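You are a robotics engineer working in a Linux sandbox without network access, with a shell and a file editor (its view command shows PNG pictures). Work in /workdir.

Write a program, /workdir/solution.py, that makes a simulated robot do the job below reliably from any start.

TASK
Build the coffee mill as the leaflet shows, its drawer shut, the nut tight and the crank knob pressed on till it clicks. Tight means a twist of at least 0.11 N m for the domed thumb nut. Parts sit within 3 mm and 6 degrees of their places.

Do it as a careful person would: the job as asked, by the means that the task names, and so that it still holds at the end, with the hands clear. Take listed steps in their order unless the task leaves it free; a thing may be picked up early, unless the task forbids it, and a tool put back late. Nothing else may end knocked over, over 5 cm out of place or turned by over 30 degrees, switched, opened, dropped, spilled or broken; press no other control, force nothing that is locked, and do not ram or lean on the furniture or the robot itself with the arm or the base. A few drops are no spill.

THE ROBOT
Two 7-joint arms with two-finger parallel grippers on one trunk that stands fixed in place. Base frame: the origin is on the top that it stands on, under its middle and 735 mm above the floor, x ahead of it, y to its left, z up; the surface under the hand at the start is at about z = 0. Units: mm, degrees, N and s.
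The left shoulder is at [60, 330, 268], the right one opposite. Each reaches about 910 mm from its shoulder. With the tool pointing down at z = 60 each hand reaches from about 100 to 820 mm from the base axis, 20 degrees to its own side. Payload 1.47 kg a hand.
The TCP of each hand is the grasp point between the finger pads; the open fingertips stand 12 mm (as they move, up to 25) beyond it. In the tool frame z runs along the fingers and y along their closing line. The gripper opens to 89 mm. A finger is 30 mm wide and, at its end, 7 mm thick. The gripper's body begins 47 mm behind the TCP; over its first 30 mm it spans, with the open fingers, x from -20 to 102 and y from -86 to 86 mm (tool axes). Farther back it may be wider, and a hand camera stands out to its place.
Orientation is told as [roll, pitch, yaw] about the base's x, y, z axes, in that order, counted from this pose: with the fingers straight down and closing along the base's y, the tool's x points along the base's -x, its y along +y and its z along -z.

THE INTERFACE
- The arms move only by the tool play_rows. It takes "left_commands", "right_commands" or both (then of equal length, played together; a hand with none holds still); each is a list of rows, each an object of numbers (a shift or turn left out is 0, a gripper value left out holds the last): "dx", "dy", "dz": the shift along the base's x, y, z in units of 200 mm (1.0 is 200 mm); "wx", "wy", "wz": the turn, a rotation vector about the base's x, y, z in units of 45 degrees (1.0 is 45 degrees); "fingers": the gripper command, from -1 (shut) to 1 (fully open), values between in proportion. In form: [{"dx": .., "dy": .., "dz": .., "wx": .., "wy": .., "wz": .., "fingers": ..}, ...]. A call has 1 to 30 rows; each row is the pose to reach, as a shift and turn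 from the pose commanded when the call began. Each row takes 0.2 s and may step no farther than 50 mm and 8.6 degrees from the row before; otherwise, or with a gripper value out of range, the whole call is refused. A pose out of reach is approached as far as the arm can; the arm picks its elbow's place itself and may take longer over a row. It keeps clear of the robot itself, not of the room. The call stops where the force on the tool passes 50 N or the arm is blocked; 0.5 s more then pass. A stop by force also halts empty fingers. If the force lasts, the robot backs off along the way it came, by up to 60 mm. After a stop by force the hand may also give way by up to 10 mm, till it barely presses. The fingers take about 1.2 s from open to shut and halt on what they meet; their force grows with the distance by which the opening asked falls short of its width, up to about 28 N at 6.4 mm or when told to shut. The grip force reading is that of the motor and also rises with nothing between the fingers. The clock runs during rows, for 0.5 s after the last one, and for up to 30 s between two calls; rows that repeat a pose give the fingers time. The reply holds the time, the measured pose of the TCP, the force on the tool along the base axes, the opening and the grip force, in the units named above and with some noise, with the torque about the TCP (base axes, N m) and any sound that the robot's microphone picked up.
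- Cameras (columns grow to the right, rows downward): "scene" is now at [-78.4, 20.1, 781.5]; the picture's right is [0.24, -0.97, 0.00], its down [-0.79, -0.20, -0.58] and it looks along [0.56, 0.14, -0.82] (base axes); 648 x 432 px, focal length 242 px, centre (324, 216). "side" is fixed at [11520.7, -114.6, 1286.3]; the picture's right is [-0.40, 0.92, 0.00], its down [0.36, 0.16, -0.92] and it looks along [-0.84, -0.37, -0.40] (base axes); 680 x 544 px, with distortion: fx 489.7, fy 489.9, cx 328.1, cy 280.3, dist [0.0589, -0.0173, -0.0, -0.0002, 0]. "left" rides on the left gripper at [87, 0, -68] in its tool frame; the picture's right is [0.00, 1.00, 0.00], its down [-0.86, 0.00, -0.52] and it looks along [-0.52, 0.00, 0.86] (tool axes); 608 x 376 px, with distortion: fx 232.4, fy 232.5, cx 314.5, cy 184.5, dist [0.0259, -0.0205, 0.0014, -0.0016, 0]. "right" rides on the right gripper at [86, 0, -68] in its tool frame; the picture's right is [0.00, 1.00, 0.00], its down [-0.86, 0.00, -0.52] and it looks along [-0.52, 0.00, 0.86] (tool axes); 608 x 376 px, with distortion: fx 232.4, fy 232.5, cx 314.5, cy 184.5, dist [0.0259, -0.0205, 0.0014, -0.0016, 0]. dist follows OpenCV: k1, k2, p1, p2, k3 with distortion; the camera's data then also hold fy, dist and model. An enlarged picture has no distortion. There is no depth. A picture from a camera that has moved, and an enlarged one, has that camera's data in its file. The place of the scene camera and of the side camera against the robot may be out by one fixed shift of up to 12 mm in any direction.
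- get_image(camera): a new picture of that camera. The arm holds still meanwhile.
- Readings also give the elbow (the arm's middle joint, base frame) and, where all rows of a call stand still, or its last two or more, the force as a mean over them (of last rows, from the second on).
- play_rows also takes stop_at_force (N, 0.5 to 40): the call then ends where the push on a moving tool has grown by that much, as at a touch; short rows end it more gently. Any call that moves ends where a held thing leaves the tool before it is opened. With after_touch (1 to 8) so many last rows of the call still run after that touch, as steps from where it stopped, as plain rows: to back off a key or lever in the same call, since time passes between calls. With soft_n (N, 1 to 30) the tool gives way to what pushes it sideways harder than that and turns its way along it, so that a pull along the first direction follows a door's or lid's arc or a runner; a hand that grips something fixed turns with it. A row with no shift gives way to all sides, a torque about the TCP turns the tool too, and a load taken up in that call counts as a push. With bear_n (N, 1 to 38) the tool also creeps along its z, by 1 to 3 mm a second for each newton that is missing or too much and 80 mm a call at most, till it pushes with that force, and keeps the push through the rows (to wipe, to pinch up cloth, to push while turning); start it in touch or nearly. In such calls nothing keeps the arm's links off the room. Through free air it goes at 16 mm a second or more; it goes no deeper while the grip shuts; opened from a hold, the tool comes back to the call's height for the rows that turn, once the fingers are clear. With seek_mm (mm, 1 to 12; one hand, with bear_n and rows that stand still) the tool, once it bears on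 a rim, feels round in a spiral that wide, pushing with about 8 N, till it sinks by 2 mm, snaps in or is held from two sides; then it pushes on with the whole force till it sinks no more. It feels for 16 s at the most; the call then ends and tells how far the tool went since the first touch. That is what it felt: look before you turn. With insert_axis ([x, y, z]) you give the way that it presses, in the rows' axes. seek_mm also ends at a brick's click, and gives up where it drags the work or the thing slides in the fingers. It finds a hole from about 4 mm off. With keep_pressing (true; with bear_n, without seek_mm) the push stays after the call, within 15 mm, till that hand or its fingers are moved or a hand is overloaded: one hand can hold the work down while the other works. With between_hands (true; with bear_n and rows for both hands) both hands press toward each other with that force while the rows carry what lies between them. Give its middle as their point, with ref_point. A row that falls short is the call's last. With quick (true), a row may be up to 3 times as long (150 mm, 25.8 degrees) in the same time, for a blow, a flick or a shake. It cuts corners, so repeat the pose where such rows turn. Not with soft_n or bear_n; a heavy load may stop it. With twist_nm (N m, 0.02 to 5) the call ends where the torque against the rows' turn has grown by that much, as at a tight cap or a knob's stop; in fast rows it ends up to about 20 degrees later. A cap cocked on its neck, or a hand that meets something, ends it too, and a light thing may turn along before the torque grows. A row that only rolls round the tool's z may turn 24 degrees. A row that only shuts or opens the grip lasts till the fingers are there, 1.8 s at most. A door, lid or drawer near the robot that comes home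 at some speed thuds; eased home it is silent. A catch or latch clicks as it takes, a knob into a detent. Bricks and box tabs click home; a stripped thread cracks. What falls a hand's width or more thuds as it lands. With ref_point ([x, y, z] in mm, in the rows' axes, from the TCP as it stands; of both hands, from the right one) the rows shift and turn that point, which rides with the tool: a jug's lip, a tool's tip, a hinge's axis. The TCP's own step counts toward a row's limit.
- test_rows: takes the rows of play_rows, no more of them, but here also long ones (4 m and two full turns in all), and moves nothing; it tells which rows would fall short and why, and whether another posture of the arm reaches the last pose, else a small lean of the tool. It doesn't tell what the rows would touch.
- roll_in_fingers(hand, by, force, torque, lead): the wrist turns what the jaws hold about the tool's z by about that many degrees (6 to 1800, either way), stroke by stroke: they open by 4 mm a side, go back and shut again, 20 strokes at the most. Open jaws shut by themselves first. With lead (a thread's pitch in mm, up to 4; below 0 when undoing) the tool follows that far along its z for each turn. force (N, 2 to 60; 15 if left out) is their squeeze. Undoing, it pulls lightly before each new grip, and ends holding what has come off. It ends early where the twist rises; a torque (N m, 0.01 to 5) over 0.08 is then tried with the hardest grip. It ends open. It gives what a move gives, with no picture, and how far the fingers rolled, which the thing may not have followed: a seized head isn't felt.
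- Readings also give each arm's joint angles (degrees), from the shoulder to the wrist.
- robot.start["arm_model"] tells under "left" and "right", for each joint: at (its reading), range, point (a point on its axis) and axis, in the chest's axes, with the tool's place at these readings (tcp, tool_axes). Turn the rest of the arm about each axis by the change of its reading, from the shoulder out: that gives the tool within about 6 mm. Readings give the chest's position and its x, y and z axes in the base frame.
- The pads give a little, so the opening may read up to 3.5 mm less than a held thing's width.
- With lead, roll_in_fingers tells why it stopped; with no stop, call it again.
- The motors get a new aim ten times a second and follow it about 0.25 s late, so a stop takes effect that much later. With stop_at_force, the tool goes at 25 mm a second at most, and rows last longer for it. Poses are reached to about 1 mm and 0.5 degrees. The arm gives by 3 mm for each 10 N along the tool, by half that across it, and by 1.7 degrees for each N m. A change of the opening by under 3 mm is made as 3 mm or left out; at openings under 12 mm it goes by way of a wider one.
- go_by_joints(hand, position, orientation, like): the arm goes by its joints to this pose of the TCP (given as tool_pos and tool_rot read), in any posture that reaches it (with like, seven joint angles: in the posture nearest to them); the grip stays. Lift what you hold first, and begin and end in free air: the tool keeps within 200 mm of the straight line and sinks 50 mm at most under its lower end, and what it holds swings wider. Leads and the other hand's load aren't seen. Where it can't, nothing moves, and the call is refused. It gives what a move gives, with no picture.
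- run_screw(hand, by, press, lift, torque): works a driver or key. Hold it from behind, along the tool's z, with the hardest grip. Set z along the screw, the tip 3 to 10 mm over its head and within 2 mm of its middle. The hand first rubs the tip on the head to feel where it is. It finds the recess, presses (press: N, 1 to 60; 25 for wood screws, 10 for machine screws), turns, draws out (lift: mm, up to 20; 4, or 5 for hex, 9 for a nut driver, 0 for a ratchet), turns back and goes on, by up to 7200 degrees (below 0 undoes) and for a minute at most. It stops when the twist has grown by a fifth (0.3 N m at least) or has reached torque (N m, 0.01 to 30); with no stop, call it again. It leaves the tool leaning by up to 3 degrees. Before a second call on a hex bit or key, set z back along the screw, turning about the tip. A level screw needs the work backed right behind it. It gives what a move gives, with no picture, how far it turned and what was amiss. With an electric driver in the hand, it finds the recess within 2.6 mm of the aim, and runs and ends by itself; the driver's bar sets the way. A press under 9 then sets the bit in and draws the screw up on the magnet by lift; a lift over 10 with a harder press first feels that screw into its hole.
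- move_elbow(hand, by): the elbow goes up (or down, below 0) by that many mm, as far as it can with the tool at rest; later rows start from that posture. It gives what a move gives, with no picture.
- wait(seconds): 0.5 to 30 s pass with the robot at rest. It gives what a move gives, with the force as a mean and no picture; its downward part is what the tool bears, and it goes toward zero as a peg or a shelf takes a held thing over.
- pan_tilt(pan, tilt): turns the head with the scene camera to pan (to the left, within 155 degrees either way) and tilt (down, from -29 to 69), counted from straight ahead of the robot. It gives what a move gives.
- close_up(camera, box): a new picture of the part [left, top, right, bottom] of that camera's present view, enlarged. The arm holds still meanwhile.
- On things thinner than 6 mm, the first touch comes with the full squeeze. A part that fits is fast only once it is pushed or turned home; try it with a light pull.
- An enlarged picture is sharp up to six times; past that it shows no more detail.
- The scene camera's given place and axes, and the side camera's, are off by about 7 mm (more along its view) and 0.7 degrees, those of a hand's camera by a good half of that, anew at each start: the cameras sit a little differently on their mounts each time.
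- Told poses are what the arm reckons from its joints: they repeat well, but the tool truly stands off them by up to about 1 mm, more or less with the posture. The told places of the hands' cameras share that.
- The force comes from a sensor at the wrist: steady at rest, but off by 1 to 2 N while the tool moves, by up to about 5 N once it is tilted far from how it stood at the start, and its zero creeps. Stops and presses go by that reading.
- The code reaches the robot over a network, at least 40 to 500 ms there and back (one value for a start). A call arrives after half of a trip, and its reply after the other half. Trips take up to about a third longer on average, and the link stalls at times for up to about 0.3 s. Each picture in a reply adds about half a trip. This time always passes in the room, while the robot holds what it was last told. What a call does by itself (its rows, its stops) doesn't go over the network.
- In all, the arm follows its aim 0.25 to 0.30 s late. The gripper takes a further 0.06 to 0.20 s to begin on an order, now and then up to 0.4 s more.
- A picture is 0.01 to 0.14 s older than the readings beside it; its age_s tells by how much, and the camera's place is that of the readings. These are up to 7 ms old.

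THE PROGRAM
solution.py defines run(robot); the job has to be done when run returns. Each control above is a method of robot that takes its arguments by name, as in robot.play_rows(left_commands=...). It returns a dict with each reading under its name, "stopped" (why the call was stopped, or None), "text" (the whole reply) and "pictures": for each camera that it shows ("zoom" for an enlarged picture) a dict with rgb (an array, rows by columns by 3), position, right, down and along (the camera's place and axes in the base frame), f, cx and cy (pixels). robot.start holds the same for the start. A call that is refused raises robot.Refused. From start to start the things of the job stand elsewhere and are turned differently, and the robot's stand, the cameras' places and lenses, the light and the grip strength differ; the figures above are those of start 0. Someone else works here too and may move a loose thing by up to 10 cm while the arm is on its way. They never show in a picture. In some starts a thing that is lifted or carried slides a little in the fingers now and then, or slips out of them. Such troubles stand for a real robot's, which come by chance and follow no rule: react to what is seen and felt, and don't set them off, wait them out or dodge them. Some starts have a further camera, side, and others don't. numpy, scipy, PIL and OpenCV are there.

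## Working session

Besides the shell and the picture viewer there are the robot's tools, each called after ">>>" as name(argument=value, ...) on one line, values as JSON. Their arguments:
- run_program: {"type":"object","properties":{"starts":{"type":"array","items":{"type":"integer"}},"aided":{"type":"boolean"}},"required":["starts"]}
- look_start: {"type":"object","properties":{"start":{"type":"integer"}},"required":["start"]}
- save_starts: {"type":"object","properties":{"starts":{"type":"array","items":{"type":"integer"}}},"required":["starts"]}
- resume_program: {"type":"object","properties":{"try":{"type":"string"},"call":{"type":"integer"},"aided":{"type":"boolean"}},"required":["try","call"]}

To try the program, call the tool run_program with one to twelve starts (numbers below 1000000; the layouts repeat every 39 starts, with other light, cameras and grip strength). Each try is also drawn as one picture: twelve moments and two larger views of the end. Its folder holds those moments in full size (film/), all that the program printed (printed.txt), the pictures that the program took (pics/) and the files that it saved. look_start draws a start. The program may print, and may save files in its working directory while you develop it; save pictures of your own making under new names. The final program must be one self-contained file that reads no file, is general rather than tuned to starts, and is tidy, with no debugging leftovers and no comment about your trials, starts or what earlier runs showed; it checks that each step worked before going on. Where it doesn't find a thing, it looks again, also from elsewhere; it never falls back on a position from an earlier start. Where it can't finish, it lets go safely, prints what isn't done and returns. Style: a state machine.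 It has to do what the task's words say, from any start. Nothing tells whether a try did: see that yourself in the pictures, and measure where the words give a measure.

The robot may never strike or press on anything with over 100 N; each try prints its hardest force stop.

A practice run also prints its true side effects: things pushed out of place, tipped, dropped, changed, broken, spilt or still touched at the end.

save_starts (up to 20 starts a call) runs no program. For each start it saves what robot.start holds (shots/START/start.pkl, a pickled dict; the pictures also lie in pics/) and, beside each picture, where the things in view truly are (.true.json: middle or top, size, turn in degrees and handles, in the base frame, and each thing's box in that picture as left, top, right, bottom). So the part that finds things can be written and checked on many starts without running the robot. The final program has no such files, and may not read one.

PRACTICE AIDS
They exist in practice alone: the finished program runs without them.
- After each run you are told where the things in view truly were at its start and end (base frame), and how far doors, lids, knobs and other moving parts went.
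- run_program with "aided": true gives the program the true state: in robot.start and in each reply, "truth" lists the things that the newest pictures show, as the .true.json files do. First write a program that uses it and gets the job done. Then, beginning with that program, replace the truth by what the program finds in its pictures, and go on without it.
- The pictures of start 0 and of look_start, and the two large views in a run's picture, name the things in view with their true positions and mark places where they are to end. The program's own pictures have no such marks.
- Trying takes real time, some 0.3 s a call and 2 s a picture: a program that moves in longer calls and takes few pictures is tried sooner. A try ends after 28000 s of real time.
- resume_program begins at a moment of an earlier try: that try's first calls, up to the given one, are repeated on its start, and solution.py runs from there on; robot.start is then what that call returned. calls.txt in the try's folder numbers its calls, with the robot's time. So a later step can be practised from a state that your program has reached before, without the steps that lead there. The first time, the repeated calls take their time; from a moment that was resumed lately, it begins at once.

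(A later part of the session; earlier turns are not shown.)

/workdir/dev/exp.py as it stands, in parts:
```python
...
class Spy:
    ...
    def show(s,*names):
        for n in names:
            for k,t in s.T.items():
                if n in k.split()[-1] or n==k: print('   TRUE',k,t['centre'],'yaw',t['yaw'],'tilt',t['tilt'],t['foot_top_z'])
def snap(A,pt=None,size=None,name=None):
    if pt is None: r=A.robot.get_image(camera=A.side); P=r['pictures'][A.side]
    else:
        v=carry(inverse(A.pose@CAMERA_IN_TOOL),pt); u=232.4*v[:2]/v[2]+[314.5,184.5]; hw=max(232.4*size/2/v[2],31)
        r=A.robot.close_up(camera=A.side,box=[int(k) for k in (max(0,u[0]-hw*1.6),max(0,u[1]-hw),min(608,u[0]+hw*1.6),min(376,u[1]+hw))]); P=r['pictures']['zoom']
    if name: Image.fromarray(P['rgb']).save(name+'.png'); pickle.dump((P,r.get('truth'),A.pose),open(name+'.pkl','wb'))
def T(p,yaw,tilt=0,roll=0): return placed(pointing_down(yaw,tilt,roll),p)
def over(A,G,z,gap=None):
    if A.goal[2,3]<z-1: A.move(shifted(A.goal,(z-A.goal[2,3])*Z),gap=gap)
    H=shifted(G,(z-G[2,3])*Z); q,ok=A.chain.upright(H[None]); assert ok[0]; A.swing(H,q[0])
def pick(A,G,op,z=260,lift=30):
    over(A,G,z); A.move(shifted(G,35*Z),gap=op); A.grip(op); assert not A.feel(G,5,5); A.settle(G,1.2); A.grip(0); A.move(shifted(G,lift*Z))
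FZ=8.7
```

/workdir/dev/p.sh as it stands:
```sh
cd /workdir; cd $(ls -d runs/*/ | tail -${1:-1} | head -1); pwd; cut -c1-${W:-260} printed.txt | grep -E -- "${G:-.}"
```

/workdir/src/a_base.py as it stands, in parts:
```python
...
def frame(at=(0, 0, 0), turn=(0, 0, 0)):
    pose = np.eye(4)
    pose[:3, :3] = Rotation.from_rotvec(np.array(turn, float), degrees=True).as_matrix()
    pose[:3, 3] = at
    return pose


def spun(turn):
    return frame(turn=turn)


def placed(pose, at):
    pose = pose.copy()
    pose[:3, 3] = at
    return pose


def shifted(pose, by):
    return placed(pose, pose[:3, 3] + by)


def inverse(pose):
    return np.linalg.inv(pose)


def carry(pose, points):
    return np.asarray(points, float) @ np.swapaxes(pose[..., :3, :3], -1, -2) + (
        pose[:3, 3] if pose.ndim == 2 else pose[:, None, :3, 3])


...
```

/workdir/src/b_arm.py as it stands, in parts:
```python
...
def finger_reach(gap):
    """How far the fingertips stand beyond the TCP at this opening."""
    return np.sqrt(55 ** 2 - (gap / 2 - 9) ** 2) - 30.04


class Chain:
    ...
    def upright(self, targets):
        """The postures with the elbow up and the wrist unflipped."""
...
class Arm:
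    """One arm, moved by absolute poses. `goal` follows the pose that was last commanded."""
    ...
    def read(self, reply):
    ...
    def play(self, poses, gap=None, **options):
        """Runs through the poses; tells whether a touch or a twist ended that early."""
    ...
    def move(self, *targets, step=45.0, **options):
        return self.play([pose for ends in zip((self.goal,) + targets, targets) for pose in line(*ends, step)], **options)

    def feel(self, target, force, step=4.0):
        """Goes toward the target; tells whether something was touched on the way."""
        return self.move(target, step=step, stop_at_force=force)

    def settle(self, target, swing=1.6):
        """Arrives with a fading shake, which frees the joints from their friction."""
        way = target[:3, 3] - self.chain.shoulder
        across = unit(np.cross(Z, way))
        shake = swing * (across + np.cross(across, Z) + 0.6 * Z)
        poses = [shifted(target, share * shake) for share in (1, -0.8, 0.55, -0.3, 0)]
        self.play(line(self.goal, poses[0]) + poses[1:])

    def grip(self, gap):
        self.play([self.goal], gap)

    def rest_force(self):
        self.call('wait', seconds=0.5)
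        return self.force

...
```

```bash
cd /workdir; tail -7 runs/021_start0/calls.txt; cp solution.py dev/e021.py; cat > solution.py <<'EOF'
exec(open('/workdir/dev/exp.py').read())
def run(robot):
    S=Spy(robot); A=Arm(S,'left'); B=Arm(S,'right'); C=np.array([555.5,152.1,FZ])
    def state(): snap(B,C+185*Z,120); S.show('nut','spindle','crank')
    B.grip(21); A.grip(0); G=A.goal; state()
    for a in (4,8,12,16,20,24):
        A.move(placed(spun(a*Z)@G,G[:3,3])); A.rest_force(); state()
        if abs(A.moment[2])>0.07: break
    A.grip(36); A.move(shifted(A.goal,70*Z)); B.grip(50); B.move(B.goal@frame([0,0,-70])); state()
    B.move(shifted(B.goal,[-50,-120,60]))
    print('--- knob')
    K=frame([483.8,295.5,20.5],177.1*Z)@spun(77.4*Y)@frame([0,0,-18]); c=carry(K,[0,0,22])
    G=T(c+(finger_reach(27)-9)*Z,177.1); pick(A,G,50,300,40); snap(A,carry(A.pose,[0,0,15]),70,'knob_held'); S.show('knob')
    g=inverse(K)@G
    c=[frame([476.2,152.4,203],a*Z)@g for a in range(0,360,15)]; c=[p for p in c if p[1,2]<-0.9]; P=c[len(c)//2]; print(P,A.chain.upright(P[None]))
    over(A,shifted(P,[0,60,0]),P[2,3]+70); A.move(shifted(P,12*Z)); A.settle(A.goal); snap(A,[476,152,208],70,'knob_over'); S.show('knob','crank')
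    S.tag='down'; A.feel(shifted(P,-20*Z),3,2); A.rest_force(); snap(A,[476,152,208],70,'knob_down'); S.show('knob','crank','spindle')
    A.grip(45); snap(A,[476,152,208],70,'knob_rel'); S.show('knob','crank'); A.move(A.goal@frame([0,0,-50])); A.move(shifted(A.goal,100*Z),gap=0)
    Q=T([476.2,152.4,245+25],180); over(A,Q,300); A.move(Q); A.rest_force()
    for f in (4,6,6,6,6,6):
        S.tag='press'; A.feel(shifted(A.goal,-30*Z),f,2); t=A.text; A.rest_force(); snap(B,name='press%d'%S.n); S.show('knob','crank','spindle','case')
        if 'click' in t: break
    A.move(shifted(A.goal,50*Z)); snap(A,name='end'); S.show('knob','crank','spindle','case','nut','lid','hopper')
EOF
(for i in 1 2 3 4 5 6; do sleep 40; top -bn1 | head -12; done > /tmp/top.txt 2>&1 &)
```

```text
211 511.1 s get_image
212 547.0 s roll_in_fingers
213 547.5 s get_image
214 549.1 s play_rows
215 550.8 s play_rows
216 552.3 s play_rows
217 552.8 s close_up
```

>>> resume_program(try="021_start0", call=213, aided=true)

```text
start 0: the program ran to its end; ended at 634 s after 56 calls; force stops 0; side effects: none; picture: runs/022_start0/film.png
truly, at the start (base frame, mm): grounds drawer middle [578.0, 355.0, 34.0], turned -90.0 degrees; mill spindle middle [715.0, 108.0, 73.0], turned 180.0 degrees; cone burr middle [745.0, 62.0, 22.0], turned -176.0 degrees; ring burr middle [863.0, 302.0, 24.0], turned -93.0 degrees; bean hopper middle [385.0, 108.0, 31.0], turned 180.0 degrees; copper hopper lid middle [244.0, 122.0, 21.0], turned -94.0 degrees; setting ring middle [183.0, 219.0, 13.0], turned 13.0 degrees; mill crank middle [228.0, 336.0, 22.0], turned 139.0 degrees; domed thumb nut middle [657.0, 290.0, 19.0], turned 46.0 degrees; wooden crank knob middle [484.0, 296.0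, 21.0], turned -92.0 degrees; coffee mill leaflet middle [555.0, -63.0, 142.0], turned 180.0 degrees; inlaid mill case middle [555.0, 152.0, 58.0], turned 180.0 degrees; coffee mill board middle [555.0, 108.0, 14.0], turned 180.0 degrees
truly, at the end (base frame, mm): grounds drawer middle [555.0, 171.0, 44.0], turned -180.0 degrees; bean hopper middle [553.0, 153.0, 129.0], turned 180.0 degrees; copper hopper lid middle [552.0, 153.0, 157.0], turned -93.0 degrees; setting ring middle [551.0, 153.0, 173.0], turned 15.0 degrees; mill crank middle [511.0, 153.0, 189.0], turned -180.0 degrees; domed thumb nut middle [550.0, 153.0, 196.0], turned -27.0 degrees; wooden crank knob middle [471.0, 153.0, 202.0], turned -3.0 degrees; inlaid mill case middle [555.0, 152.0, 58.0], turned -180.0 degrees; coffee mill leaflet middle [555.0, -63.0, 142.0], turned 180.0 degrees; coffee mill board middle [555.0, 108.0, 14.0], turned 180.0 degrees
, 58.0] yaw -180.0 tilt 0 [9.0, 107.0]
43 732s l play_ press t 617.4 [477.0, 152.0, 244.3] [0.1, 0.0, -180.0] F [-0.4, 0.0, 1.8] M [-0.01, 0.04, 0.0] gap 0.0 TOUCH
44 738s l wait  t 618.9 [476.9, 152.0, 244.3] [0.1, 0.0, -180.0] F [-0.4, 0.0, 1.8] M [-0.01, 0.03, -0.01] gap 0.0 
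   TRUE wooden crank knob [472.0, 152.0, 202.0] yaw -1.0 tilt 2 [183.0, 220.0]
   TRUE mill crank [512.0, 153.0, 189.0] yaw -179.0 tilt 3 [174.0, 205.0]
   TRUE inlaid mill case [555.0, 152.0, 58.0] yaw -180.0 tilt 0 [9.0, 107.0]
46 750s l play_ press t 621.4 [476.9, 152.1, 244.0] [0.1, 0.0, -180.0] F [-0.5, -0.1, 2.6] M [0.0, 0.06, 0.0] gap 0.0 TOUCH
47 757s l wait  t 622.8 [476.6, 152.8, 244.1] [0.1, 0.0, -180.0] F [-0.7, -0.2, 2.6] M [-0.01, 0.05, -0.01] gap 0.0 
   TRUE wooden crank knob [472.0, 153.0, 202.0] yaw -2.0 tilt 2 [183.0, 220.0]
   TRUE mill crank [511.0, 153.0, 189.0] yaw -180.0 tilt 3 [174.0, 205.0]
   TRUE inlaid mill case [555.0, 152.0, 58.0] yaw -180.0 tilt 0 [9.0, 107.0]
49 770s l play_ press t 625.5 [476.7, 151.8, 243.9] [0.1, -0.1, -180.0] F [-0.5, 0.0, 2.7] M [0.01, 0.05, 0.0] gap 0.0 TOUCH
50 776s l wait  t 627.0 [476.4, 152.8, 243.9] [0.1, 0.0, -180.0] F [-0.6, -0.2, 2.6] M [-0.03, 0.04, -0.01] gap 0.0 
   TRUE wooden crank knob [471.0, 153.0, 201.0] yaw -2.0 tilt 2 [183.0, 220.0]
   TRUE mill crank [511.0, 153.0, 189.0] yaw -180.0 tilt 3 [173.0, 205.0]
   TRUE inlaid mill case [555.0, 152.0, 58.0] yaw -180.0 tilt 0 [9.0, 107.0]
52 788s l play_ press t 629.4 [477.1, 152.2, 243.9] [0.1, 0.0, -180.0] F [-0.8, 0.0, 3.0] M [0.0, 0.05, 0.0] gap 0.0 TOUCH
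53 794s l wait  t 630.8 [477.1, 152.2, 243.9] [0.1, 0.0, -180.0] F [-0.8, 0.0, 2.9] M [-0.01, 0.05, -0.01] gap 0.0 
   TRUE wooden crank knob [472.0, 152.0, 201.0] yaw -3.0 tilt 2 [183.0, 220.0]
   TRUE mill crank [511.0, 153.0, 189.0] yaw -180.0 tilt 3 [174.0, 205.0]
   TRUE inlaid mill case [555.0, 152.0, 58.0] yaw -180.0 tilt 0 [9.0, 107.0]
55 802s l play_  t 632.9 [475.9, 152.7, 293.4] [0.1, 0.0, -180.0] F [0.1, 0.3, 0.0] M [-0.06, 0.01, -0.01] gap 0.0 
   TRUE wooden crank knob [471.0, 153.0, 202.0] yaw -3.0 tilt 3 [183.0, 220.0]
   TRUE mill crank [511.0, 153.0, 189.0] yaw -180.0 tilt 3 [174.0, 205.0]
   TRUE inlaid mill case [555.0, 152.0, 58.0] yaw -180.0 tilt 0 [9.0, 107.0]
   TRUE domed thumb nut [550.0, 153.0, 196.0] yaw -27.0 tilt 3 [185.0, 207.0]
   TRUE copper hopper lid [552.0, 153.0, 157.0] yaw -93.0 tilt 0 [145.0, 169.0]
   TRUE bean hopper [553.0, 153.0, 129.0] yaw 180.0 tilt 0 [107.0, 151.0]
```

```bash
cd /workdir; W=300 bash dev/p.sh; head -14 /tmp/top.txt
```

```text
/workdir/runs/022_start0
1 587s r play_  t 549.3 [468.3, 151.8, 181.5] [0.1, -61.9, 0.0] F [-0.1, -0.1, 0.1] M [-0.15, 0.01, 0.1] gap 20.7 
2 591s l play_  t 551.0 [554.6, 151.8, 212.9] [-0.6, 0.5, 128.2] F [0.1, -0.2, 0.2] M [-0.02, -0.02, 0.0] gap 22.2 
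   TRUE domed thumb nut [554.0, 153.0, 196.0] yaw -28.0 tilt 1 [186.0, 206.0]
   TRUE mill crank [515.0, 153.0, 190.0] yaw -180.0 tilt 1 [177.0, 204.0]
4 599s l play_  t 552.7 [554.6, 152.8, 212.9] [-0.6, 0.4, 131.7] F [0.0, 1.9, -0.1] M [0.02, 0.05, -0.17] gap 22.2 
5 606s l wait  t 554.0 [554.5, 152.3, 212.9] [-0.7, 0.4, 131.7] F [0.0, 2.1, 0.0] M [0.11, 0.01, -0.16] gap 22.2 
   TRUE domed thumb nut [554.0, 154.0, 196.0] yaw -25.0 tilt 1 [186.0, 206.0]
   TRUE mill crank [515.0, 152.0, 190.0] yaw -178.0 tilt 1 [176.0, 204.0]
7 617s l play_  t 556.3 [554.1, 152.3, 213.1] [-0.7, 0.4, 132.2] F [0.0, -0.1, -0.1] M [0.0, -0.01, 0.01] gap 35.9 
8 618s l play_  t 557.6 [553.6, 152.6, 282.4] [-0.6, 0.4, 132.2] F [0.1, 0.1, -0.7] M [-0.02, 0.0, 0.0] gap 35.9 
9 620s r play_  t 559.3 [468.4, 152.2, 181.2] [0.1, -61.9, 0.0] F [-0.1, -0.3, 0.1] M [-0.14, 0.01, 0.12] gap 49.9 
10 622s r play_  t 560.8 [406.9, 151.9, 213.9] [0.2, -61.9, 0.0] F [-0.2, -0.3, 0.5] M [-0.13, 0.04, 0.12] gap 49.9 
   TRUE domed thumb nut [553.0, 153.0, 196.0] yaw -26.0 tilt 1 [186.0, 206.0]
   TRUE mill crank [515.0, 153.0, 190.0] yaw -179.0 tilt 1 [176.0, 204.0]
12 627s r play_  t 563.9 [357.2, 32.0, 274.4] [0.1, -61.9, 0.0] F [-0.2, 0.0, 0.4] M [-0.15, 0.04, 0.08] gap 49.9 
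--- knob
13 628s l play_  t 565.0 [553.5, 152.4, 299.1] [-0.6, 0.4, 132.2] F [0.0, 0.0, -0.3] M [-0.01, 0.01, 0.0] gap 35.9 
14 631s l go_by  t 567.5 [480.3, 295.1, 300.0] [-0.2, -0.1, 177.0] F [0.1, -0.3, -0.3] M [0.02, 0.01, 0.0] gap 35.9 
15 634s l play_  t 570.4 [480.0, 295.6, 72.1] [-0.2, -0.1, 177.1] F [0.3, -0.2, 0.1] M [0.03, 0.05, 0.0] gap 49.9 
16 635s l play_  t 571.5 [480.1, 295.5, 72.2] [-0.2, -0.1, 177.0] F [0.3, 0.0, 0.1] M [-0.01, 0.04, 0.01] gap 49.9 
17 637s l play_  t 574.1 [480.0, 295.4, 37.3] [-0.2, -0.1, 177.0] F [0.0, -0.1, -0.2] M [0.0, 0.0, 0.0] gap 49.9 
18 639s l play_  t 576.0 [479.9, 295.4, 37.2] [-0.2, -0.1, 177.0] F [0.2, -0.1, -0.1] M [0.02, 0.03, 0.0] gap 49.9 
19 642s l play_  t 577.8 [479.9, 295.4, 37.1] [-0.2, -0.1, 177.0] F [0.0, -0.1, 0.1] M [-0.01, 0.01, 0.0] gap 26.9 
20 644s l play_  t 578.9 [479.3, 295.7, 77.2] [-0.2, -0.1, 177.1] F [0.1, 0.2, -0.4] M [-0.03, 0.02, 0.0] gap 26.9 
   TRUE wooden crank knob [484.0, 296.0, 61.0] yaw -91.0 tilt 77 [44.0, 78.0]
[[  0.     1.    -0.   476.2 ]
 [  0.22  -0.    -0.98 167.8 ]
 [ -0.98   0.    -0.22 228.44]
 [  0.     0.     0.     1.  ]] (array([[-10.15,   8.09,   0.  , 131.66,  74.17,  86.83,  39.56]]), array([ True]))
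22 649s l play_  t 581.6 [479.1, 295.6, 298.6] [-0.2, -0.2, 177.0] F [0.1, -0.5, -0.5] M [0.06, 0.02, 0.0] gap 26.9 
23 653s l go_by  t 584.3 [476.2, 227.5, 299.0] [-1.2, -77.4, -89.0] F [-0.6, 1.2, -0.1] M [-0.05, -0.04, 0.1] gap 26.9 
24 655s l play_  t 585.7 [476.4, 168.3, 240.8] [-0.9, -77.3, -89.4] F [-0.5, 1.5, 0.5] M [0.02, -0.04, 0.09] gap 26.9 
25 658s l play_  t 587.6 [476.5, 167.5, 240.5] [-1.1, -77.3, -89.2] F [-0.4, 1.4, 0.2] M [-0.01, -0.03, 0.07] gap 26.9 
   TRUE wooden crank knob [476.0, 153.0, 233.0] yaw -1.0 tilt 3 [214.0, 251.0]
   TRUE mill crank [515.0, 153.0, 190.0] yaw -179.0 tilt 1 [176.0, 204.0]
27 671s l play_ down t 592.7 [476.1, 167.3, 211.9] [-1.0, -77.3, -89.3] F [-1.0, 1.3, 0.9] M [-0.04, -0.05, 0.11] gap 26.9 TOUCH
28 677s l wait  t 594.2 [476.2, 167.5, 212.0] [-1.0, -77.3, -89.3] F [-0.9, 1.3, 0.6] M [-0.02, -0.04, 0.09] gap 26.9 
   TRUE wooden crank knob [476.0, 153.0, 204.0] yaw -1.0 tilt 3 [186.0, 223.0]
   TRUE mill crank [515.0, 153.0, 190.0] yaw -180.0 tilt 1 [176.0, 204.0]
30 684s l play_  t 596.5 [476.1, 167.4, 212.0] [-1.0, -77.3, -88.8] F [-0.6, 1.5, 0.3] M [-0.03, -0.04, 0.09] gap 45.2 
   TRUE wooden crank knob [475.0, 153.0, 204.0] yaw -1.0 tilt 1 [185.0, 222.0]
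   TRUE mill crank [515.0, 153.0, 190.0] yaw 180.0 tilt 1 [176.0, 204.0]
32 687s l play_  t 598.6 [476.2, 216.6, 222.9] [-1.2, -77.3, -88.5] F [-0.4, 1.4, 0.6] M [0.02, -0.03, 0.05] gap 45.2 
33 689s l play_  t 600.3 [476.4, 216.6, 323.3] [0.9, -77.2, -91.0] F [-0.6, 1.5, 0.2] M [-0.04, -0.04, 0.09] gap 0.0 
34 692s l go_by  t 602.8 [476.8, 152.5, 299.9] [0.1, 0.0, -180.0] F [0.2, 0.3, -0.3] M [-0.05, 0.02, 0.0] gap 0.0 
35 693s l play_  t 603.9 [476.1, 152.2, 270.9] [0.1, 0.0, 180.0] F [-0.3, -0.2, 0.0] M [0.03, -0.03, -0.02] gap 0.0 
36 694s l wait  t 605.4 [476.1, 152.7, 270.3] [0.1, 0.0, -180.0] F [0.2, 0.1, -0.1] M [-0.03, 0.03, -0.01] gap 0.0 
37 702s l play_ press t 609.5 [476.1, 152.4, 245.2] [0.1, 0.0, -180.0] F [0.1, -0.2, 0.5] M [0.02, 0.03, 0.0] gap 0.0 TOUCH
38 707s l wait  t 611.0 [476.1, 152.3, 245.3] [0.1, 0.0, -180.0] F [0.3, -0.2, -0.1] M [0.02, 0.04, 0.0] gap 0.0 
   TRUE wooden crank knob [474.0, 153.0, 203.0] yaw -1.0 tilt 2 [184.0, 221.0]
   TRUE mill crank [513.0, 153.0, 190.0] yaw -180.0 tilt 2 [175.0, 205.0]
   TRUE inlaid mill case [555.0, 152.0, 58.0] yaw -180.0 tilt 0 [9.0, 107.0]
40 714s l play_ press t 613.5 [476.6, 152.2, 244.7] [0.1, 0.0, -180.0] F [0.1, -0.1, 0.2] M [0.01, 0.03, 0.0] gap 0.0 TOUCH
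41 720s l wait  t 614.9 [476.6, 152.2, 244.8] [0.1, 0.0, -180.0] F [0.2, 0.0, 0.0] M [-0.01, 0.03, 0.01] gap 0.0 
   TRUE wooden crank knob [472.0, 152.0, 202.0] yaw -1.0 tilt 2 [184.0, 221.0]
   TRUE mill crank [512.0, 153.0, 190.0] yaw -180.0 tilt 2 [174.0, 205.0]
   TRUE inlaid mill case [555.0, 152.0, 58.0] yaw -180.0 tilt 0 [9.0, 107.0]
43 732s l play_ press t 617.4 [477.0, 152.0, 244.3] [0.1, 0.0, -180.0] F [-0.4, 0.0, 1.8] M [-0.01, 0.04, 0.0] gap 0.0 TOUCH
44 738s l wait  t 618.9 [476.9, 152.0, 244.3] [0.1, 0.0, -180.0] F [-0.4, 0.0, 1.8] M [-0.01, 0.03, -0.01] gap 0.0 
   TRUE wooden crank knob [472.0, 152.0, 202.0] yaw -1.0 tilt 2 [183.0, 220.0]
   TRUE mill crank [512.0, 153.0, 189.0] yaw -179.0 tilt 3 [174.0, 205.0]
   TRUE inlaid mill case [555.0, 152.0, 58.0] yaw -180.0 tilt 0 [9.0, 107.0]
46 750s l play_ press t 621.4 [476.9, 152.1, 244.0] [0.1, 0.0, -180.0] F [-0.5, -0.1, 2.6] M [0.0, 0.06, 0.0] gap 0.0 TOUCH
47 757s l wait  t 622.8 [476.6, 152.8, 244.1] [0.1, 0.0, -180.0] F [-0.7, -0.2, 2.6] M [-0.01, 0.05, -0.01] gap 0.0 
   TRUE wooden crank knob [472.0, 153.0, 202.0] yaw -2.0 tilt 2 [183.0, 220.0]
   TRUE mill crank [511.0, 153.0, 189.0] yaw -180.0 tilt 3 [174.0, 205.0]
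   TRUE inlaid mill case [555.0, 152.0, 58.0] yaw -180.0 tilt 0 [9.0, 107.0]
49 770s l play_ press t 625.5 [476.7, 151.8, 243.9] [0.1, -0.1, -180.0] F [-0.5, 0.0, 2.7] M [0.01, 0.05, 0.0] gap 0.0 TOUCH
50 776s l wait  t 627.0 [476.4, 152.8, 243.9] [0.1, 0.0, -180.0] F [-0.6, -0.2, 2.6] M [-0.03, 0.04, -0.01] gap 0.0 
   TRUE wooden crank knob [471.0, 153.0, 201.0] yaw -2.0 tilt 2 [183.0, 220.0]
   TRUE mill crank [511.0, 153.0, 189.0] yaw -180.0 tilt 3 [173.0, 205.0]
   TRUE inlaid mill case [555.0, 152.0, 58.0] yaw -180.0 tilt 0 [9.0, 107.0]
52 788s l play_ press t 629.4 [477.1, 152.2, 243.9] [0.1, 0.0, -180.0] F [-0.8, 0.0, 3.0] M [0.0, 0.05, 0.0] gap 0.0 TOUCH
53 794s l wait  t 630.8 [477.1, 152.2, 243.9] [0.1, 0.0, -180.0] F [-0.8, 0.0, 2.9] M [-0.01, 0.05, -0.01] gap 0.0 
   TRUE wooden crank knob [472.0, 152.0, 201.0] yaw -3.0 tilt 2 [183.0, 220.0]
   TRUE mill crank [511.0, 153.0, 189.0] yaw -180.0 tilt 3 [174.0, 205.0]
   TRUE inlaid mill case [555.0, 152.0, 58.0] yaw -180.0 tilt 0 [9.0, 107.0]
55 802s l play_  t 632.9 [475.9, 152.7, 293.4] [0.1, 0.0, -180.0] F [0.1, 0.3, 0.0] M [-0.06, 0.01, -0.01] gap 0.0 
   TRUE wooden crank knob [471.0, 153.0, 202.0] yaw -3.0 tilt 3 [183.0, 220.0]
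   TRUE mill crank [511.0, 153.0, 189.0] yaw -180.0 tilt 3 [174.0, 205.0]
   TRUE inlaid mill case [555.0, 152.0, 58.0] yaw -180.0 tilt 0 [9.0, 107.0]
   TRUE domed thumb nut [550.0, 153.0, 196.0] yaw -27.0 tilt 3 [185.0, 207.0]
   TRUE copper hopper lid [552.0, 153.0, 157.0] yaw -93.0 tilt 0 [145.0, 169.0]
   TRUE bean hopper [553.0, 153.0, 129.0] yaw 180.0 tilt 0 [107.0, 151.0]
top - 03:41:21 up  1:56,  0 users,  load average: 0.00, 0.00, 0.00
Tasks: 82 total, 1 running, 81 sleep, 0 d-sleep, 0 stopped, 0 zombie
%Cpu(s):  0.0 us,  0.0 sy,  0.0 ni,100.0 id,  0.0 wa,  0.0 hi,  0.0 si,  0.0 st 
MiB Mem :   3984.7 total,   3597.2 free,    333.8 used,    271.6 buff/cache     
MiB Swap:      0.0 total,      0.0 free,      0.0 used.   3650.9 avail Mem 

  PID USER      PR  NI    VIRT    RES    SHR S  %CPU  %MEM     TIME+ COMMAND
    1 root      10 -10   64776  13024  10124 S   0.0   0.3   0:18.88 process_a+
    2 root      20   0       0      0      0 S   0.0   0.0   0:00.00 kthreadd
    3 root      20   0       0      0      0 S   0.0   0.0   0:00.00 pool_work+
    4 root       0 -20       0      0      0 I   0.0   0.0   0:00.00 kworker/R+
    5 root       0 -20       0      0      0 I   0.0   0.0   0:00.00 kworker/R+
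top - 03:42:01 up  1:56,  0 users,  load average: 0.00, 0.00, 0.00
Tasks: 82 total, 1 running, 81 sleep, 0 d-sleep, 0 stopped, 0 zombie
```

```bash
cd /workdir; cp solution.py dev/e022.py; cat > solution.py <<'EOF'
exec(open('/workdir/dev/exp.py').read())
def run(robot):
    S=Spy(robot); A=Arm(S,'left'); B=Arm(S,'right'); C=np.array([555.5,152.1,FZ])
    def state():
        snap(B); print('   ',*[f"{k.split()[-1]} {S.T[k]['yaw']} {S.T[k]['tilt']} z{S.T[k]['centre'][2]} |" for k in ('domed thumb nut','mill spindle','mill crank') if k in S.T]); S.T.clear()
    def roll(a,lead=1,**kw):
        G=A.goal; n=int(abs(a)/kw.pop('per',20))+1
        rows=[shifted(placed(spun(a*(i+1)/n*Z)@G,G[:3,3]),lead*a*(i+1)/n/360*Z) for i in range(n)]
        for i in range(0,n,7): A.play(rows[i:i+7]+[rows[min(i+6,n-1)]]*2,**kw)
    roll(300,0); A.goal=A.goal; B.grip(21); A.grip(0); state()
    roll(-140); state()
    for k in range(12):
        roll(-10); state()
        if abs(A.moment[2])>0.035: break
    print('back')
    for k in range(3): roll(3); state()
    print('on')
    for k in range(12):
        roll(-6); state()
        if abs(A.moment[2])>0.19: break
    A.grip(36); A.move(shifted(A.goal,70*Z)); B.grip(50); B.move(B.goal@frame([0,0,-70])); state()
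    B.move(shifted(B.goal,[-50,-120,60]))
    print('--- knob')
    K=frame([483.8,295.5,20.5],177.1*Z)@spun(77.4*Y)@frame([0,0,-18]); c=carry(K,[0,0,22])
    G=T(c+(finger_reach(27)-9)*Z,177.1); pick(A,G,50,300,40)
    g=inverse(K)@G
    c=[frame([476.2,152.4,203],a*Z)@g for a in range(0,360,15)]; c=[p for p in c if p[1,2]<-0.9]; P=c[len(c)//2]
    over(A,shifted(P,[0,60,0]),P[2,3]+70); A.move(shifted(P,12*Z)); A.settle(A.goal); snap(A,[476,152,208],70,'knob_over')
    S.tag='down'; A.feel(shifted(P,-20*Z),3,2); A.grip(45); snap(A,[476,152,208],70,'knob_rel'); S.show('knob','crank'); A.move(A.goal@frame([0,0,-70]))
    Q=T([476.2,152.4+8,200],270,90)@spun(90*Z)
    if Q[0,0]>0: Q=Q@spun(180*Z)
    print(Q,A.chain.upright(Q[None]))
    A.move(Q@frame([0,0,-70]),gap=70); assert not A.feel(Q,4,5); snap(A,[476,152,198],90,'sq0'); S.show('knob','crank')
    for gap in (50,47,44,41,38,0):
        A.grip(gap); print([l for l in A.text.split('\n') if 'left_grasp' in l]); snap(A,[476,152,198],90,'sq_%d'%gap); S.show('knob','crank')
    A.grip(70); A.move(Q@frame([0,0,-70])); snap(A,name='end'); S.show('knob','crank','spindle','case','nut','lid','hopper')
EOF
```

```text
(no output)
```

>>> resume_program(try="021_start0", call=211, aided=true)

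```text
start 0: the program ran to its end; ended at 632 s after 86 calls; force stops 0; side effects: none; picture: runs/023_start0/film.png
truly, at the start (base frame, mm): grounds drawer middle [578.0, 355.0, 34.0], turned -90.0 degrees; mill spindle middle [715.0, 108.0, 73.0], turned 180.0 degrees; cone burr middle [745.0, 62.0, 22.0], turned -176.0 degrees; ring burr middle [863.0, 302.0, 24.0], turned -93.0 degrees; bean hopper middle [385.0, 108.0, 31.0], turned 180.0 degrees; copper hopper lid middle [244.0, 122.0, 21.0], turned -94.0 degrees; setting ring middle [183.0, 219.0, 13.0], turned 13.0 degrees; mill crank middle [228.0, 336.0, 22.0], turned 139.0 degrees; domed thumb nut middle [657.0, 290.0, 19.0], turned 46.0 degrees; wooden crank knob middle [484.0, 296.0, 21.0], turned -92.0 degrees; coffee mill leaflet middle [555.0, -63.0, 142.0], turned 180.0 degrees; inlaid mill case middle [555.0, 152.0, 58.0], turned 180.0 degrees; coffee mill board middle [555.0, 108.0, 14.0], turned 180.0 degrees
truly, at the end (base frame, mm): grounds drawer middle [555.0, 171.0, 44.0], turned -180.0 degrees; mill spindle middle [554.0, 151.0, 134.0], turned 171.0 degrees; ring burr middle [865.0, 301.0, 24.0], turned -105.0 degrees; bean hopper middle [554.0, 150.0, 129.0], turned 180.0 degrees; copper hopper lid middle [553.0, 151.0, 157.0], turned -93.0 degrees; setting ring middle [553.0, 151.0, 173.0], turned 16.0 degrees; mill crank middle [514.0, 151.0, 190.0], turned 179.0 degrees; domed thumb nut middle [552.0, 151.0, 196.0], turned 39.0 degrees; wooden crank knob middle [423.0, 276.0, 21.0], turned 52.0 degrees; inlaid mill case middle [555.0, 152.0, 58.0], turned -180.0 degrees; coffee mill board middle [555.0, 108.0, 14.0], turned -180.0 degrees; coffee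 mill leaflet middle [555.0, -63.0, 142.0], turned 180.0 degrees
ay_  t 614.9 [476.2, 160.5, 199.8] [-89.8, 0.0, -0.1] F [-0.7, 1.4, 0.3] M [0.03, -0.01, 0.1] gap 49.9 
['left_grasp_force: 0.2']
   TRUE wooden crank knob [423.0, 276.0, 21.0] yaw 52.0 tilt 78 [1.0, 41.0]
   TRUE mill crank [512.0, 149.0, 190.0] yaw 178.0 tilt 3 [174.0, 205.0]
74 744s l play_  t 617.3 [476.2, 160.6, 199.7] [-89.8, 0.0, -0.1] F [-0.4, 1.5, -0.3] M [0.04, -0.01, 0.1] gap 47.2 
['left_grasp_force: 0.2']
   TRUE wooden crank knob [423.0, 276.0, 21.0] yaw 52.0 tilt 78 [1.0, 41.0]
   TRUE mill crank [513.0, 149.0, 190.0] yaw 179.0 tilt 3 [176.0, 205.0]
76 754s l play_  t 619.7 [476.4, 160.7, 199.9] [-89.8, -0.1, -0.1] F [-0.1, 1.6, -1.2] M [0.04, -0.04, 0.12] gap 44.5 
['left_grasp_force: 0.7']
   TRUE wooden crank knob [423.0, 276.0, 21.0] yaw 52.0 tilt 78 [1.0, 41.0]
   TRUE mill crank [515.0, 149.0, 191.0] yaw 179.0 tilt 2 [177.0, 205.0]
78 765s l play_  t 622.1 [476.7, 160.7, 199.6] [-89.7, -0.1, 0.0] F [0.2, 1.8, -1.7] M [0.08, -0.02, 0.12] gap 41.7 
['left_grasp_force: 1.4']
   TRUE wooden crank knob [423.0, 276.0, 21.0] yaw 52.0 tilt 78 [1.0, 41.0]
   TRUE mill crank [517.0, 149.0, 191.0] yaw 179.0 tilt 2 [178.0, 205.0]
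80 776s l play_  t 624.4 [476.8, 160.8, 200.0] [-90.1, -0.2, 0.0] F [0.2, 1.6, -2.5] M [0.08, -0.01, 0.12] gap 38.2 
['left_grasp_force: 1.8']
   TRUE wooden crank knob [423.0, 276.0, 21.0] yaw 52.0 tilt 78 [1.0, 41.0]
   TRUE mill crank [517.0, 149.0, 193.0] yaw 179.0 tilt 2 [179.0, 207.0]
82 789s l play_  t 626.8 [475.9, 160.9, 199.5] [-89.9, -0.1, 0.1] F [0.1, 2.0, 0.4] M [0.15, 0.05, 0.15] gap 26.1 
['left_grasp_force: 27.7']
   TRUE wooden crank knob [423.0, 276.0, 21.0] yaw 52.0 tilt 78 [1.0, 41.0]
   TRUE mill crank [518.0, 149.0, 199.0] yaw 180.0 tilt 2 [185.0, 213.0]
84 799s l play_  t 629.5 [476.0, 160.7, 200.1] [-90.2, 0.0, 0.1] F [-0.9, 1.6, 0.3] M [0.03, -0.01, 0.14] gap 69.4 
85 800s l play_  t 630.8 [475.7, 230.7, 200.1] [-90.1, 0.0, 0.0] F [-0.6, 1.4, 0.1] M [0.0, 0.0, 0.09] gap 69.4 
   TRUE wooden crank knob [423.0, 276.0, 21.0] yaw 52.0 tilt 78 [1.0, 41.0]
   TRUE mill crank [514.0, 151.0, 190.0] yaw 179.0 tilt 1 [176.0, 204.0]
   TRUE mill spindle [554.0, 151.0, 134.0] yaw 171.0 tilt 1 [71.0, 197.0]
   TRUE inlaid mill case [555.0, 152.0, 58.0] yaw -180.0 tilt 0 [9.0, 107.0]
   TRUE domed thumb nut [552.0, 151.0, 196.0] yaw 39.0 tilt 1 [186.0, 206.0]
   TRUE copper hopper lid [553.0, 151.0, 157.0] yaw -93.0 tilt 0 [145.0, 169.0]
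   TRUE bean hopper [554.0, 150.0, 129.0] yaw 180.0 tilt 0 [107.0, 151.0]
```

```bash
cd /workdir; W=250 bash dev/p.sh
```

```text
/workdir/runs/023_start0
1 449s l play_  t 514.0 [554.7, 151.9, 212.4] [-0.1, -0.8, 130.1] F [0.0, -0.1, 0.0] M [-0.01, -0.01, 0.0] gap 33.9 
2 452s l play_  t 516.7 [554.7, 151.8, 213.3] [0.0, -1.0, -98.9] F [0.2, -0.1, 0.0] M [0.0, 0.02, 0.0] gap 33.9 
3 454s l play_  t 518.4 [554.6, 151.9, 213.0] [-0.1, -1.0, -61.1] F [-0.1, -0.1, 0.2] M [-0.01, 0.0, 0.0] gap 33.9 
4 458s r play_  t 520.1 [468.3, 151.8, 181.5] [0.1, -61.9, 0.0] F [-0.1, 0.1, 0.4] M [-0.16, 0.03, 0.08] gap 20.7 
5 464s l play_  t 521.9 [554.6, 151.8, 213.0] [-0.1, -1.0, -61.2] F [-0.1, -0.1, 0.2] M [0.0, -0.01, 0.01] gap 22.6 
    nut -112.0 0 z196.0 | crank -180.0 2 z190.0 |
7 479s l play_  t 525.2 [554.7, 152.1, 212.6] [-0.2, -0.8, 176.2] F [-0.3, 0.7, 0.2] M [0.14, -0.01, 0.0] gap 22.6 
8 486s l play_  t 526.8 [554.9, 151.8, 212.6] [-0.2, -0.9, 158.8] F [-0.6, 1.3, 0.6] M [0.16, -0.02, -0.02] gap 22.6 
    nut 107.0 0 z196.0 | crank 180.0 1 z191.0 |
10 496s l play_  t 529.0 [554.8, 151.8, 212.6] [-0.4, -0.8, 149.1] F [-0.3, 0.1, 0.0] M [0.01, -0.04, 0.01] gap 22.6 
    nut 98.0 0 z196.0 | crank 179.0 1 z191.0 |
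12 505s l play_  t 531.1 [554.8, 152.0, 212.6] [-0.3, -0.6, 138.8] F [0.2, 0.7, 0.1] M [0.08, -0.05, 0.02] gap 22.6 
    nut 87.0 0 z196.0 | crank 179.0 1 z191.0 |
14 515s l play_  t 533.2 [555.0, 152.0, 212.6] [-0.2, -0.8, 128.8] F [-0.2, 0.1, 0.2] M [0.02, -0.02, 0.01] gap 22.6 
    nut 77.0 0 z196.0 | crank 179.0 0 z191.0 |
16 524s l play_  t 535.4 [555.0, 152.1, 212.5] [-0.3, -0.8, 118.7] F [0.0, 0.0, 0.1] M [0.0, -0.02, 0.02] gap 22.6 
    nut 67.0 0 z196.0 | crank 179.0 0 z191.0 |
18 533s l play_  t 537.5 [555.0, 152.2, 212.5] [-0.3, -0.8, 109.0] F [0.0, 0.2, -0.1] M [-0.01, -0.03, 0.01] gap 22.6 
    nut 58.0 0 z196.0 | crank 179.0 0 z191.0 |
20 544s l play_  t 539.6 [555.2, 151.9, 212.5] [-0.1, -0.9, 98.9] F [-0.1, -0.4, 0.1] M [0.01, -0.02, 0.16] gap 22.6 
    nut 48.0 1 z196.0 | crank 178.0 1 z191.0 |
back
22 556s l play_  t 541.9 [555.2, 152.3, 212.5] [0.0, -0.9, 101.7] F [-0.3, 1.1, 0.1] M [0.02, 0.01, -0.08] gap 22.6 
    nut 50.0 0 z196.0 | crank -179.0 0 z191.0 |
24 567s l play_  t 544.2 [555.2, 152.2, 212.4] [-0.1, -0.9, 104.5] F [-0.1, 0.5, 0.1] M [0.02, -0.04, -0.06] gap 22.6 
    nut 50.0 0 z196.0 | crank -179.0 0 z191.0 |
26 576s l play_  t 546.2 [555.2, 152.3, 212.5] [-0.1, -0.9, 107.7] F [0.0, 0.4, 0.1] M [0.0, 0.0, -0.06] gap 22.2 
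    nut 51.0 0 z196.0 | crank -179.0 0 z191.0 |
on
28 585s l play_  t 548.4 [554.7, 151.5, 212.5] [-0.3, -0.8, 102.1] F [0.4, -2.4, 0.1] M [-0.06, -0.03, 0.19] gap 22.2 
    nut 45.0 0 z196.0 | crank 178.0 0 z191.0 |
30 595s l play_  t 550.5 [554.6, 151.6, 212.5] [-0.3, -0.8, 96.0] F [0.4, -2.6, -0.1] M [-0.06, -0.05, 0.19] gap 22.6 
    nut 42.0 1 z196.0 | crank 178.0 1 z191.0 |
32 605s l play_  t 552.5 [554.9, 151.8, 212.6] [0.0, -0.7, 90.2] F [0.2, -1.0, -0.1] M [-0.02, -0.06, 0.17] gap 22.6 
    nut 41.0 1 z196.0 | crank 178.0 1 z191.0 |
34 616s l play_  t 554.7 [554.8, 151.2, 212.7] [-0.2, -0.7, 84.1] F [0.1, -0.7, 0.0] M [0.02, -0.01, 0.13] gap 22.6 
    nut 40.0 2 z196.0 | crank 177.0 2 z191.0 |
36 626s l play_  t 556.8 [555.1, 152.0, 212.9] [-0.3, -0.7, 77.9] F [0.7, 0.2, 0.0] M [0.03, -0.05, 0.07] gap 22.6 
    nut 40.0 2 z196.0 | crank 177.0 2 z191.0 |
38 637s l play_  t 558.9 [555.1, 151.6, 213.0] [-0.4, -0.7, 72.0] F [0.6, 0.2, 0.0] M [0.0, -0.01, 0.04] gap 22.2 
    nut 40.0 2 z196.0 | crank 177.0 2 z191.0 |
40 648s l play_  t 561.0 [555.1, 151.3, 212.8] [-0.4, -0.7, 65.9] F [0.3, 0.2, 0.2] M [0.0, 0.01, 0.03] gap 21.8 
    nut 39.0 3 z196.0 | crank 177.0 3 z191.0 |
42 660s l play_  t 563.1 [554.6, 151.1, 213.2] [-0.1, -0.7, 60.2] F [0.4, -2.5, 0.1] M [-0.06, 0.03, 0.19] gap 22.2 
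    nut 38.0 3 z196.0 | crank 175.0 3 z190.0 |
44 672s l play_  t 565.4 [555.0, 151.3, 213.1] [-0.1, -0.6, 54.4] F [0.5, -2.7, 0.0] M [-0.03, 0.05, 0.25] gap 22.2 
    nut 34.0 3 z196.0 | crank 175.0 3 z190.0 |
46 681s l play_  t 567.6 [554.8, 151.8, 212.7] [-0.1, -0.6, 53.8] F [0.2, -0.1, -0.2] M [0.0, 0.03, -0.01] gap 35.9 
47 682s l play_  t 568.9 [554.7, 152.4, 282.4] [-0.1, -0.6, 53.9] F [0.2, 0.0, -0.5] M [-0.01, 0.03, -0.01] gap 35.9 
48 684s r play_  t 570.7 [468.4, 151.9, 181.4] [0.1, -61.9, 0.0] F [0.3, -0.2, 0.2] M [-0.14, 0.03, 0.12] gap 49.9 
49 685s r play_  t 572.1 [406.8, 151.5, 214.1] [0.1, -61.9, 0.0] F [0.1, 0.0, 0.2] M [-0.16, 0.02, 0.07] gap 49.9 
    nut 37.0 3 z196.0 | crank 177.0 3 z190.0 |
51 689s r play_  t 575.2 [357.2, 32.9, 274.9] [0.2, -61.9, 0.0] F [-0.1, -0.1, 0.5] M [-0.15, 0.05, 0.1] gap 49.9 
--- knob
52 690s l play_  t 576.3 [554.3, 152.1, 300.2] [-0.1, -0.6, 53.8] F [0.3, 0.0, -0.1] M [-0.01, 0.05, 0.0] gap 35.9 
53 693s l go_by  t 579.5 [479.5, 295.8, 299.8] [0.0, -0.2, 177.2] F [0.1, 0.0, -0.5] M [0.0, 0.02, 0.0] gap 35.9 
54 695s l play_  t 581.7 [479.9, 295.5, 72.6] [0.0, -0.2, 177.2] F [0.1, -0.3, 0.1] M [0.02, 0.01, 0.0] gap 49.9 
55 696s l play_  t 582.8 [479.6, 295.5, 72.0] [0.0, -0.1, 177.2] F [0.1, -0.1, 0.1] M [0.01, 0.01, 0.01] gap 49.9 
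56 698s l play_  t 585.4 [480.1, 295.4, 36.7] [0.0, -0.2, 177.2] F [0.1, -0.1, -0.1] M [0.01, 0.01, 0.01] gap 49.9 
57 700s l play_  t 587.3 [480.4, 295.4, 37.1] [0.0, -0.1, 177.2] F [0.1, 0.0, -0.2] M [-0.02, 0.02, 0.0] gap 49.9 
58 702s l play_  t 589.0 [480.3, 295.4, 37.1] [0.0, -0.1, 177.2] F [0.0, 0.1, 0.0] M [-0.01, 0.0, 0.0] gap 26.5 
59 704s l play_  t 590.1 [480.2, 295.6, 77.0] [0.0, -0.1, 177.2] F [0.4, -0.3, 0.0] M [0.04, 0.05, -0.01] gap 26.5 
60 706s l play_  t 592.1 [480.0, 295.4, 297.6] [0.0, -0.2, 177.2] F [0.2, 0.2, -0.7] M [-0.04, 0.04, 0.0] gap 26.5 
61 711s l go_by  t 594.9 [476.8, 228.0, 298.8] [0.9, -77.4, -91.1] F [-0.6, 1.4, -0.1] M [-0.05, -0.04, 0.11] gap 26.5 
62 712s l play_  t 596.2 [476.0, 168.0, 240.2] [0.2, -77.4, -90.0] F [-0.5, 1.7, 0.2] M [-0.03, -0.02, 0.08] gap 26.5 
63 715s l play_  t 598.2 [476.3, 167.9, 240.2] [-0.2, -77.3, -89.6] F [-0.7, 1.4, 0.0] M [-0.03, -0.03, 0.11] gap 26.5 
65 722s l play_ down t 601.8 [476.3, 167.6, 226.7] [-0.1, -77.3, -89.6] F [-0.5, 1.5, 0.5] M [-0.03, -0.04, 0.1] gap 26.5 TOUCH
66 726s l play_  t 603.3 [476.1, 167.4, 226.6] [-0.1, -77.3, -89.7] F [-0.6, 1.3, 0.4] M [0.0, -0.04, 0.09] gap 44.9 
   TRUE wooden crank knob [425.0, 277.0, 21.0] yaw 43.0 tilt 76 [0.0, 42.0]
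   TRUE mill crank [512.0, 149.0, 190.0] yaw 178.0 tilt 3 [174.0, 205.0]
68 729s l play_  t 605.4 [475.6, 236.3, 241.6] [-0.6, -77.3, -89.3] F [-0.9, 1.4, 0.0] M [-0.06, -0.04, 0.14] gap 44.9 
[[ -1.   -0.   -0.  476.2]
 [  0.    0.   -1.  160.4]
 [  0.   -1.   -0.  200. ]
 [  0.    0.    0.    1. ]] (array([[-11.51,  20.04,   0.  , 130.24,  79.97,  95.68, 119.21]]), array([ True]))
69 732s l play_  t 608.7 [476.5, 230.7, 200.6] [-89.8, 0.2, 0.0] F [-0.8, 1.4, 0.2] M [0.01, -0.01, 0.13] gap 69.8 
70 735s l play_  t 612.6 [476.0, 160.4, 199.7] [-89.8, 0.0, -0.1] F [-0.8, 1.6, 0.5] M [0.04, -0.01, 0.12] gap 69.8 
   TRUE wooden crank knob [423.0, 276.0, 21.0] yaw 52.0 tilt 78 [1.0, 41.0]
   TRUE mill crank [512.0, 149.0, 190.0] yaw 178.0 tilt 3 [174.0, 205.0]
72 738s l play_  t 614.9 [476.2, 160.5, 199.8] [-89.8, 0.0, -0.1] F [-0.7, 1.4, 0.3] M [0.03, -0.01, 0.1] gap 49.9 
['left_grasp_force: 0.2']
   TRUE wooden crank knob [423.0, 276.0, 21.0] yaw 52.0 tilt 78 [1.0, 41.0]
   TRUE mill crank [512.0, 149.0, 190.0] yaw 178.0 tilt 3 [174.0, 205.0]
74 744s l play_  t 617.3 [476.2, 160.6, 199.7] [-89.8, 0.0, -0.1] F [-0.4, 1.5, -0.3] M [0.04, -0.01, 0.1] gap 47.2 
['left_grasp_force: 0.2']
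   TRUE wooden crank knob [423.0, 276.0, 21.0] yaw 52.0 tilt 78 [1.0, 41.0]
   TRUE mill crank [513.0, 149.0, 190.0] yaw 179.0 tilt 3 [176.0, 205.0]
76 754s l play_  t 619.7 [476.4, 160.7, 199.9] [-89.8, -0.1, -0.1] F [-0.1, 1.6, -1.2] M [0.04, -0.04, 0.12] gap 44.5 
['left_grasp_force: 0.7']
   TRUE wooden crank knob [423.0, 276.0, 21.0] yaw 52.0 tilt 78 [1.0, 41.0]
   TRUE mill crank [515.0, 149.0, 191.0] yaw 179.0 tilt 2 [177.0, 205.0]
78 765s l play_  t 622.1 [476.7, 160.7, 199.6] [-89.7, -0.1, 0.0] F [0.2, 1.8, -1.7] M [0.08, -0.02, 0.12] gap 41.7 
['left_grasp_force: 1.4']
   TRUE wooden crank knob [423.0, 276.0, 21.0] yaw 52.0 tilt 78 [1.0, 41.0]
   TRUE mill crank [517.0, 149.0, 191.0] yaw 179.0 tilt 2 [178.0, 205.0]
80 776s l play_  t 624.4 [476.8, 160.8, 200.0] [-90.1, -0.2, 0.0] F [0.2, 1.6, -2.5] M [0.08, -0.01, 0.12] gap 38.2 
['left_grasp_force: 1.8']
   TRUE wooden crank knob [423.0, 276.0, 21.0] yaw 52.0 tilt 78 [1.0, 41.0]
   TRUE mill crank [517.0, 149.0, 193.0] yaw 179.0 tilt 2 [179.0, 207.0]
82 789s l play_  t 626.8 [475.9, 160.9, 199.5] [-89.9, -0.1, 0.1] F [0.1, 2.0, 0.4] M [0.15, 0.05, 0.15] gap 26.1 
['left_grasp_force: 27.7']
   TRUE wooden crank knob [423.0, 276.0, 21.0] yaw 52.0 tilt 78 [1.0, 41.0]
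   TRUE mill crank [518.0, 149.0, 199.0] yaw 180.0 tilt 2 [185.0, 213.0]
84 799s l play_  t 629.5 [476.0, 160.7, 200.1] [-90.2, 0.0, 0.1] F [-0.9, 1.6, 0.3] M [0.03, -0.01, 0.14] gap 69.4 
85 800s l play_  t 630.8 [475.7, 230.7, 200.1] [-90.1, 0.0, 0.0] F [-0.6, 1.4, 0.1] M [0.0, 0.0, 0.09] gap 69.4 
   TRUE wooden crank knob [423.0, 276.0, 21.0] yaw 52.0 tilt 78 [1.0, 41.0]
   TRUE mill crank [514.0, 151.0, 190.0] yaw 179.0 tilt 1 [176.0, 204.0]
   TRUE mill spindle [554.0, 151.0, 134.0] yaw 171.0 tilt 1 [71.0, 197.0]
   TRUE inlaid mill case [555.0, 152.0, 58.0] yaw -180.0 tilt 0 [9.0, 107.0]
   TRUE domed thumb nut [552.0, 151.0, 196.0] yaw 39.0 tilt 1 [186.0, 206.0]
   TRUE copper hopper lid [553.0, 151.0, 157.0] yaw -93.0 tilt 0 [145.0, 169.0]
   TRUE bean hopper [554.0, 150.0, 129.0] yaw 180.0 tilt 0 [107.0, 151.0]
```

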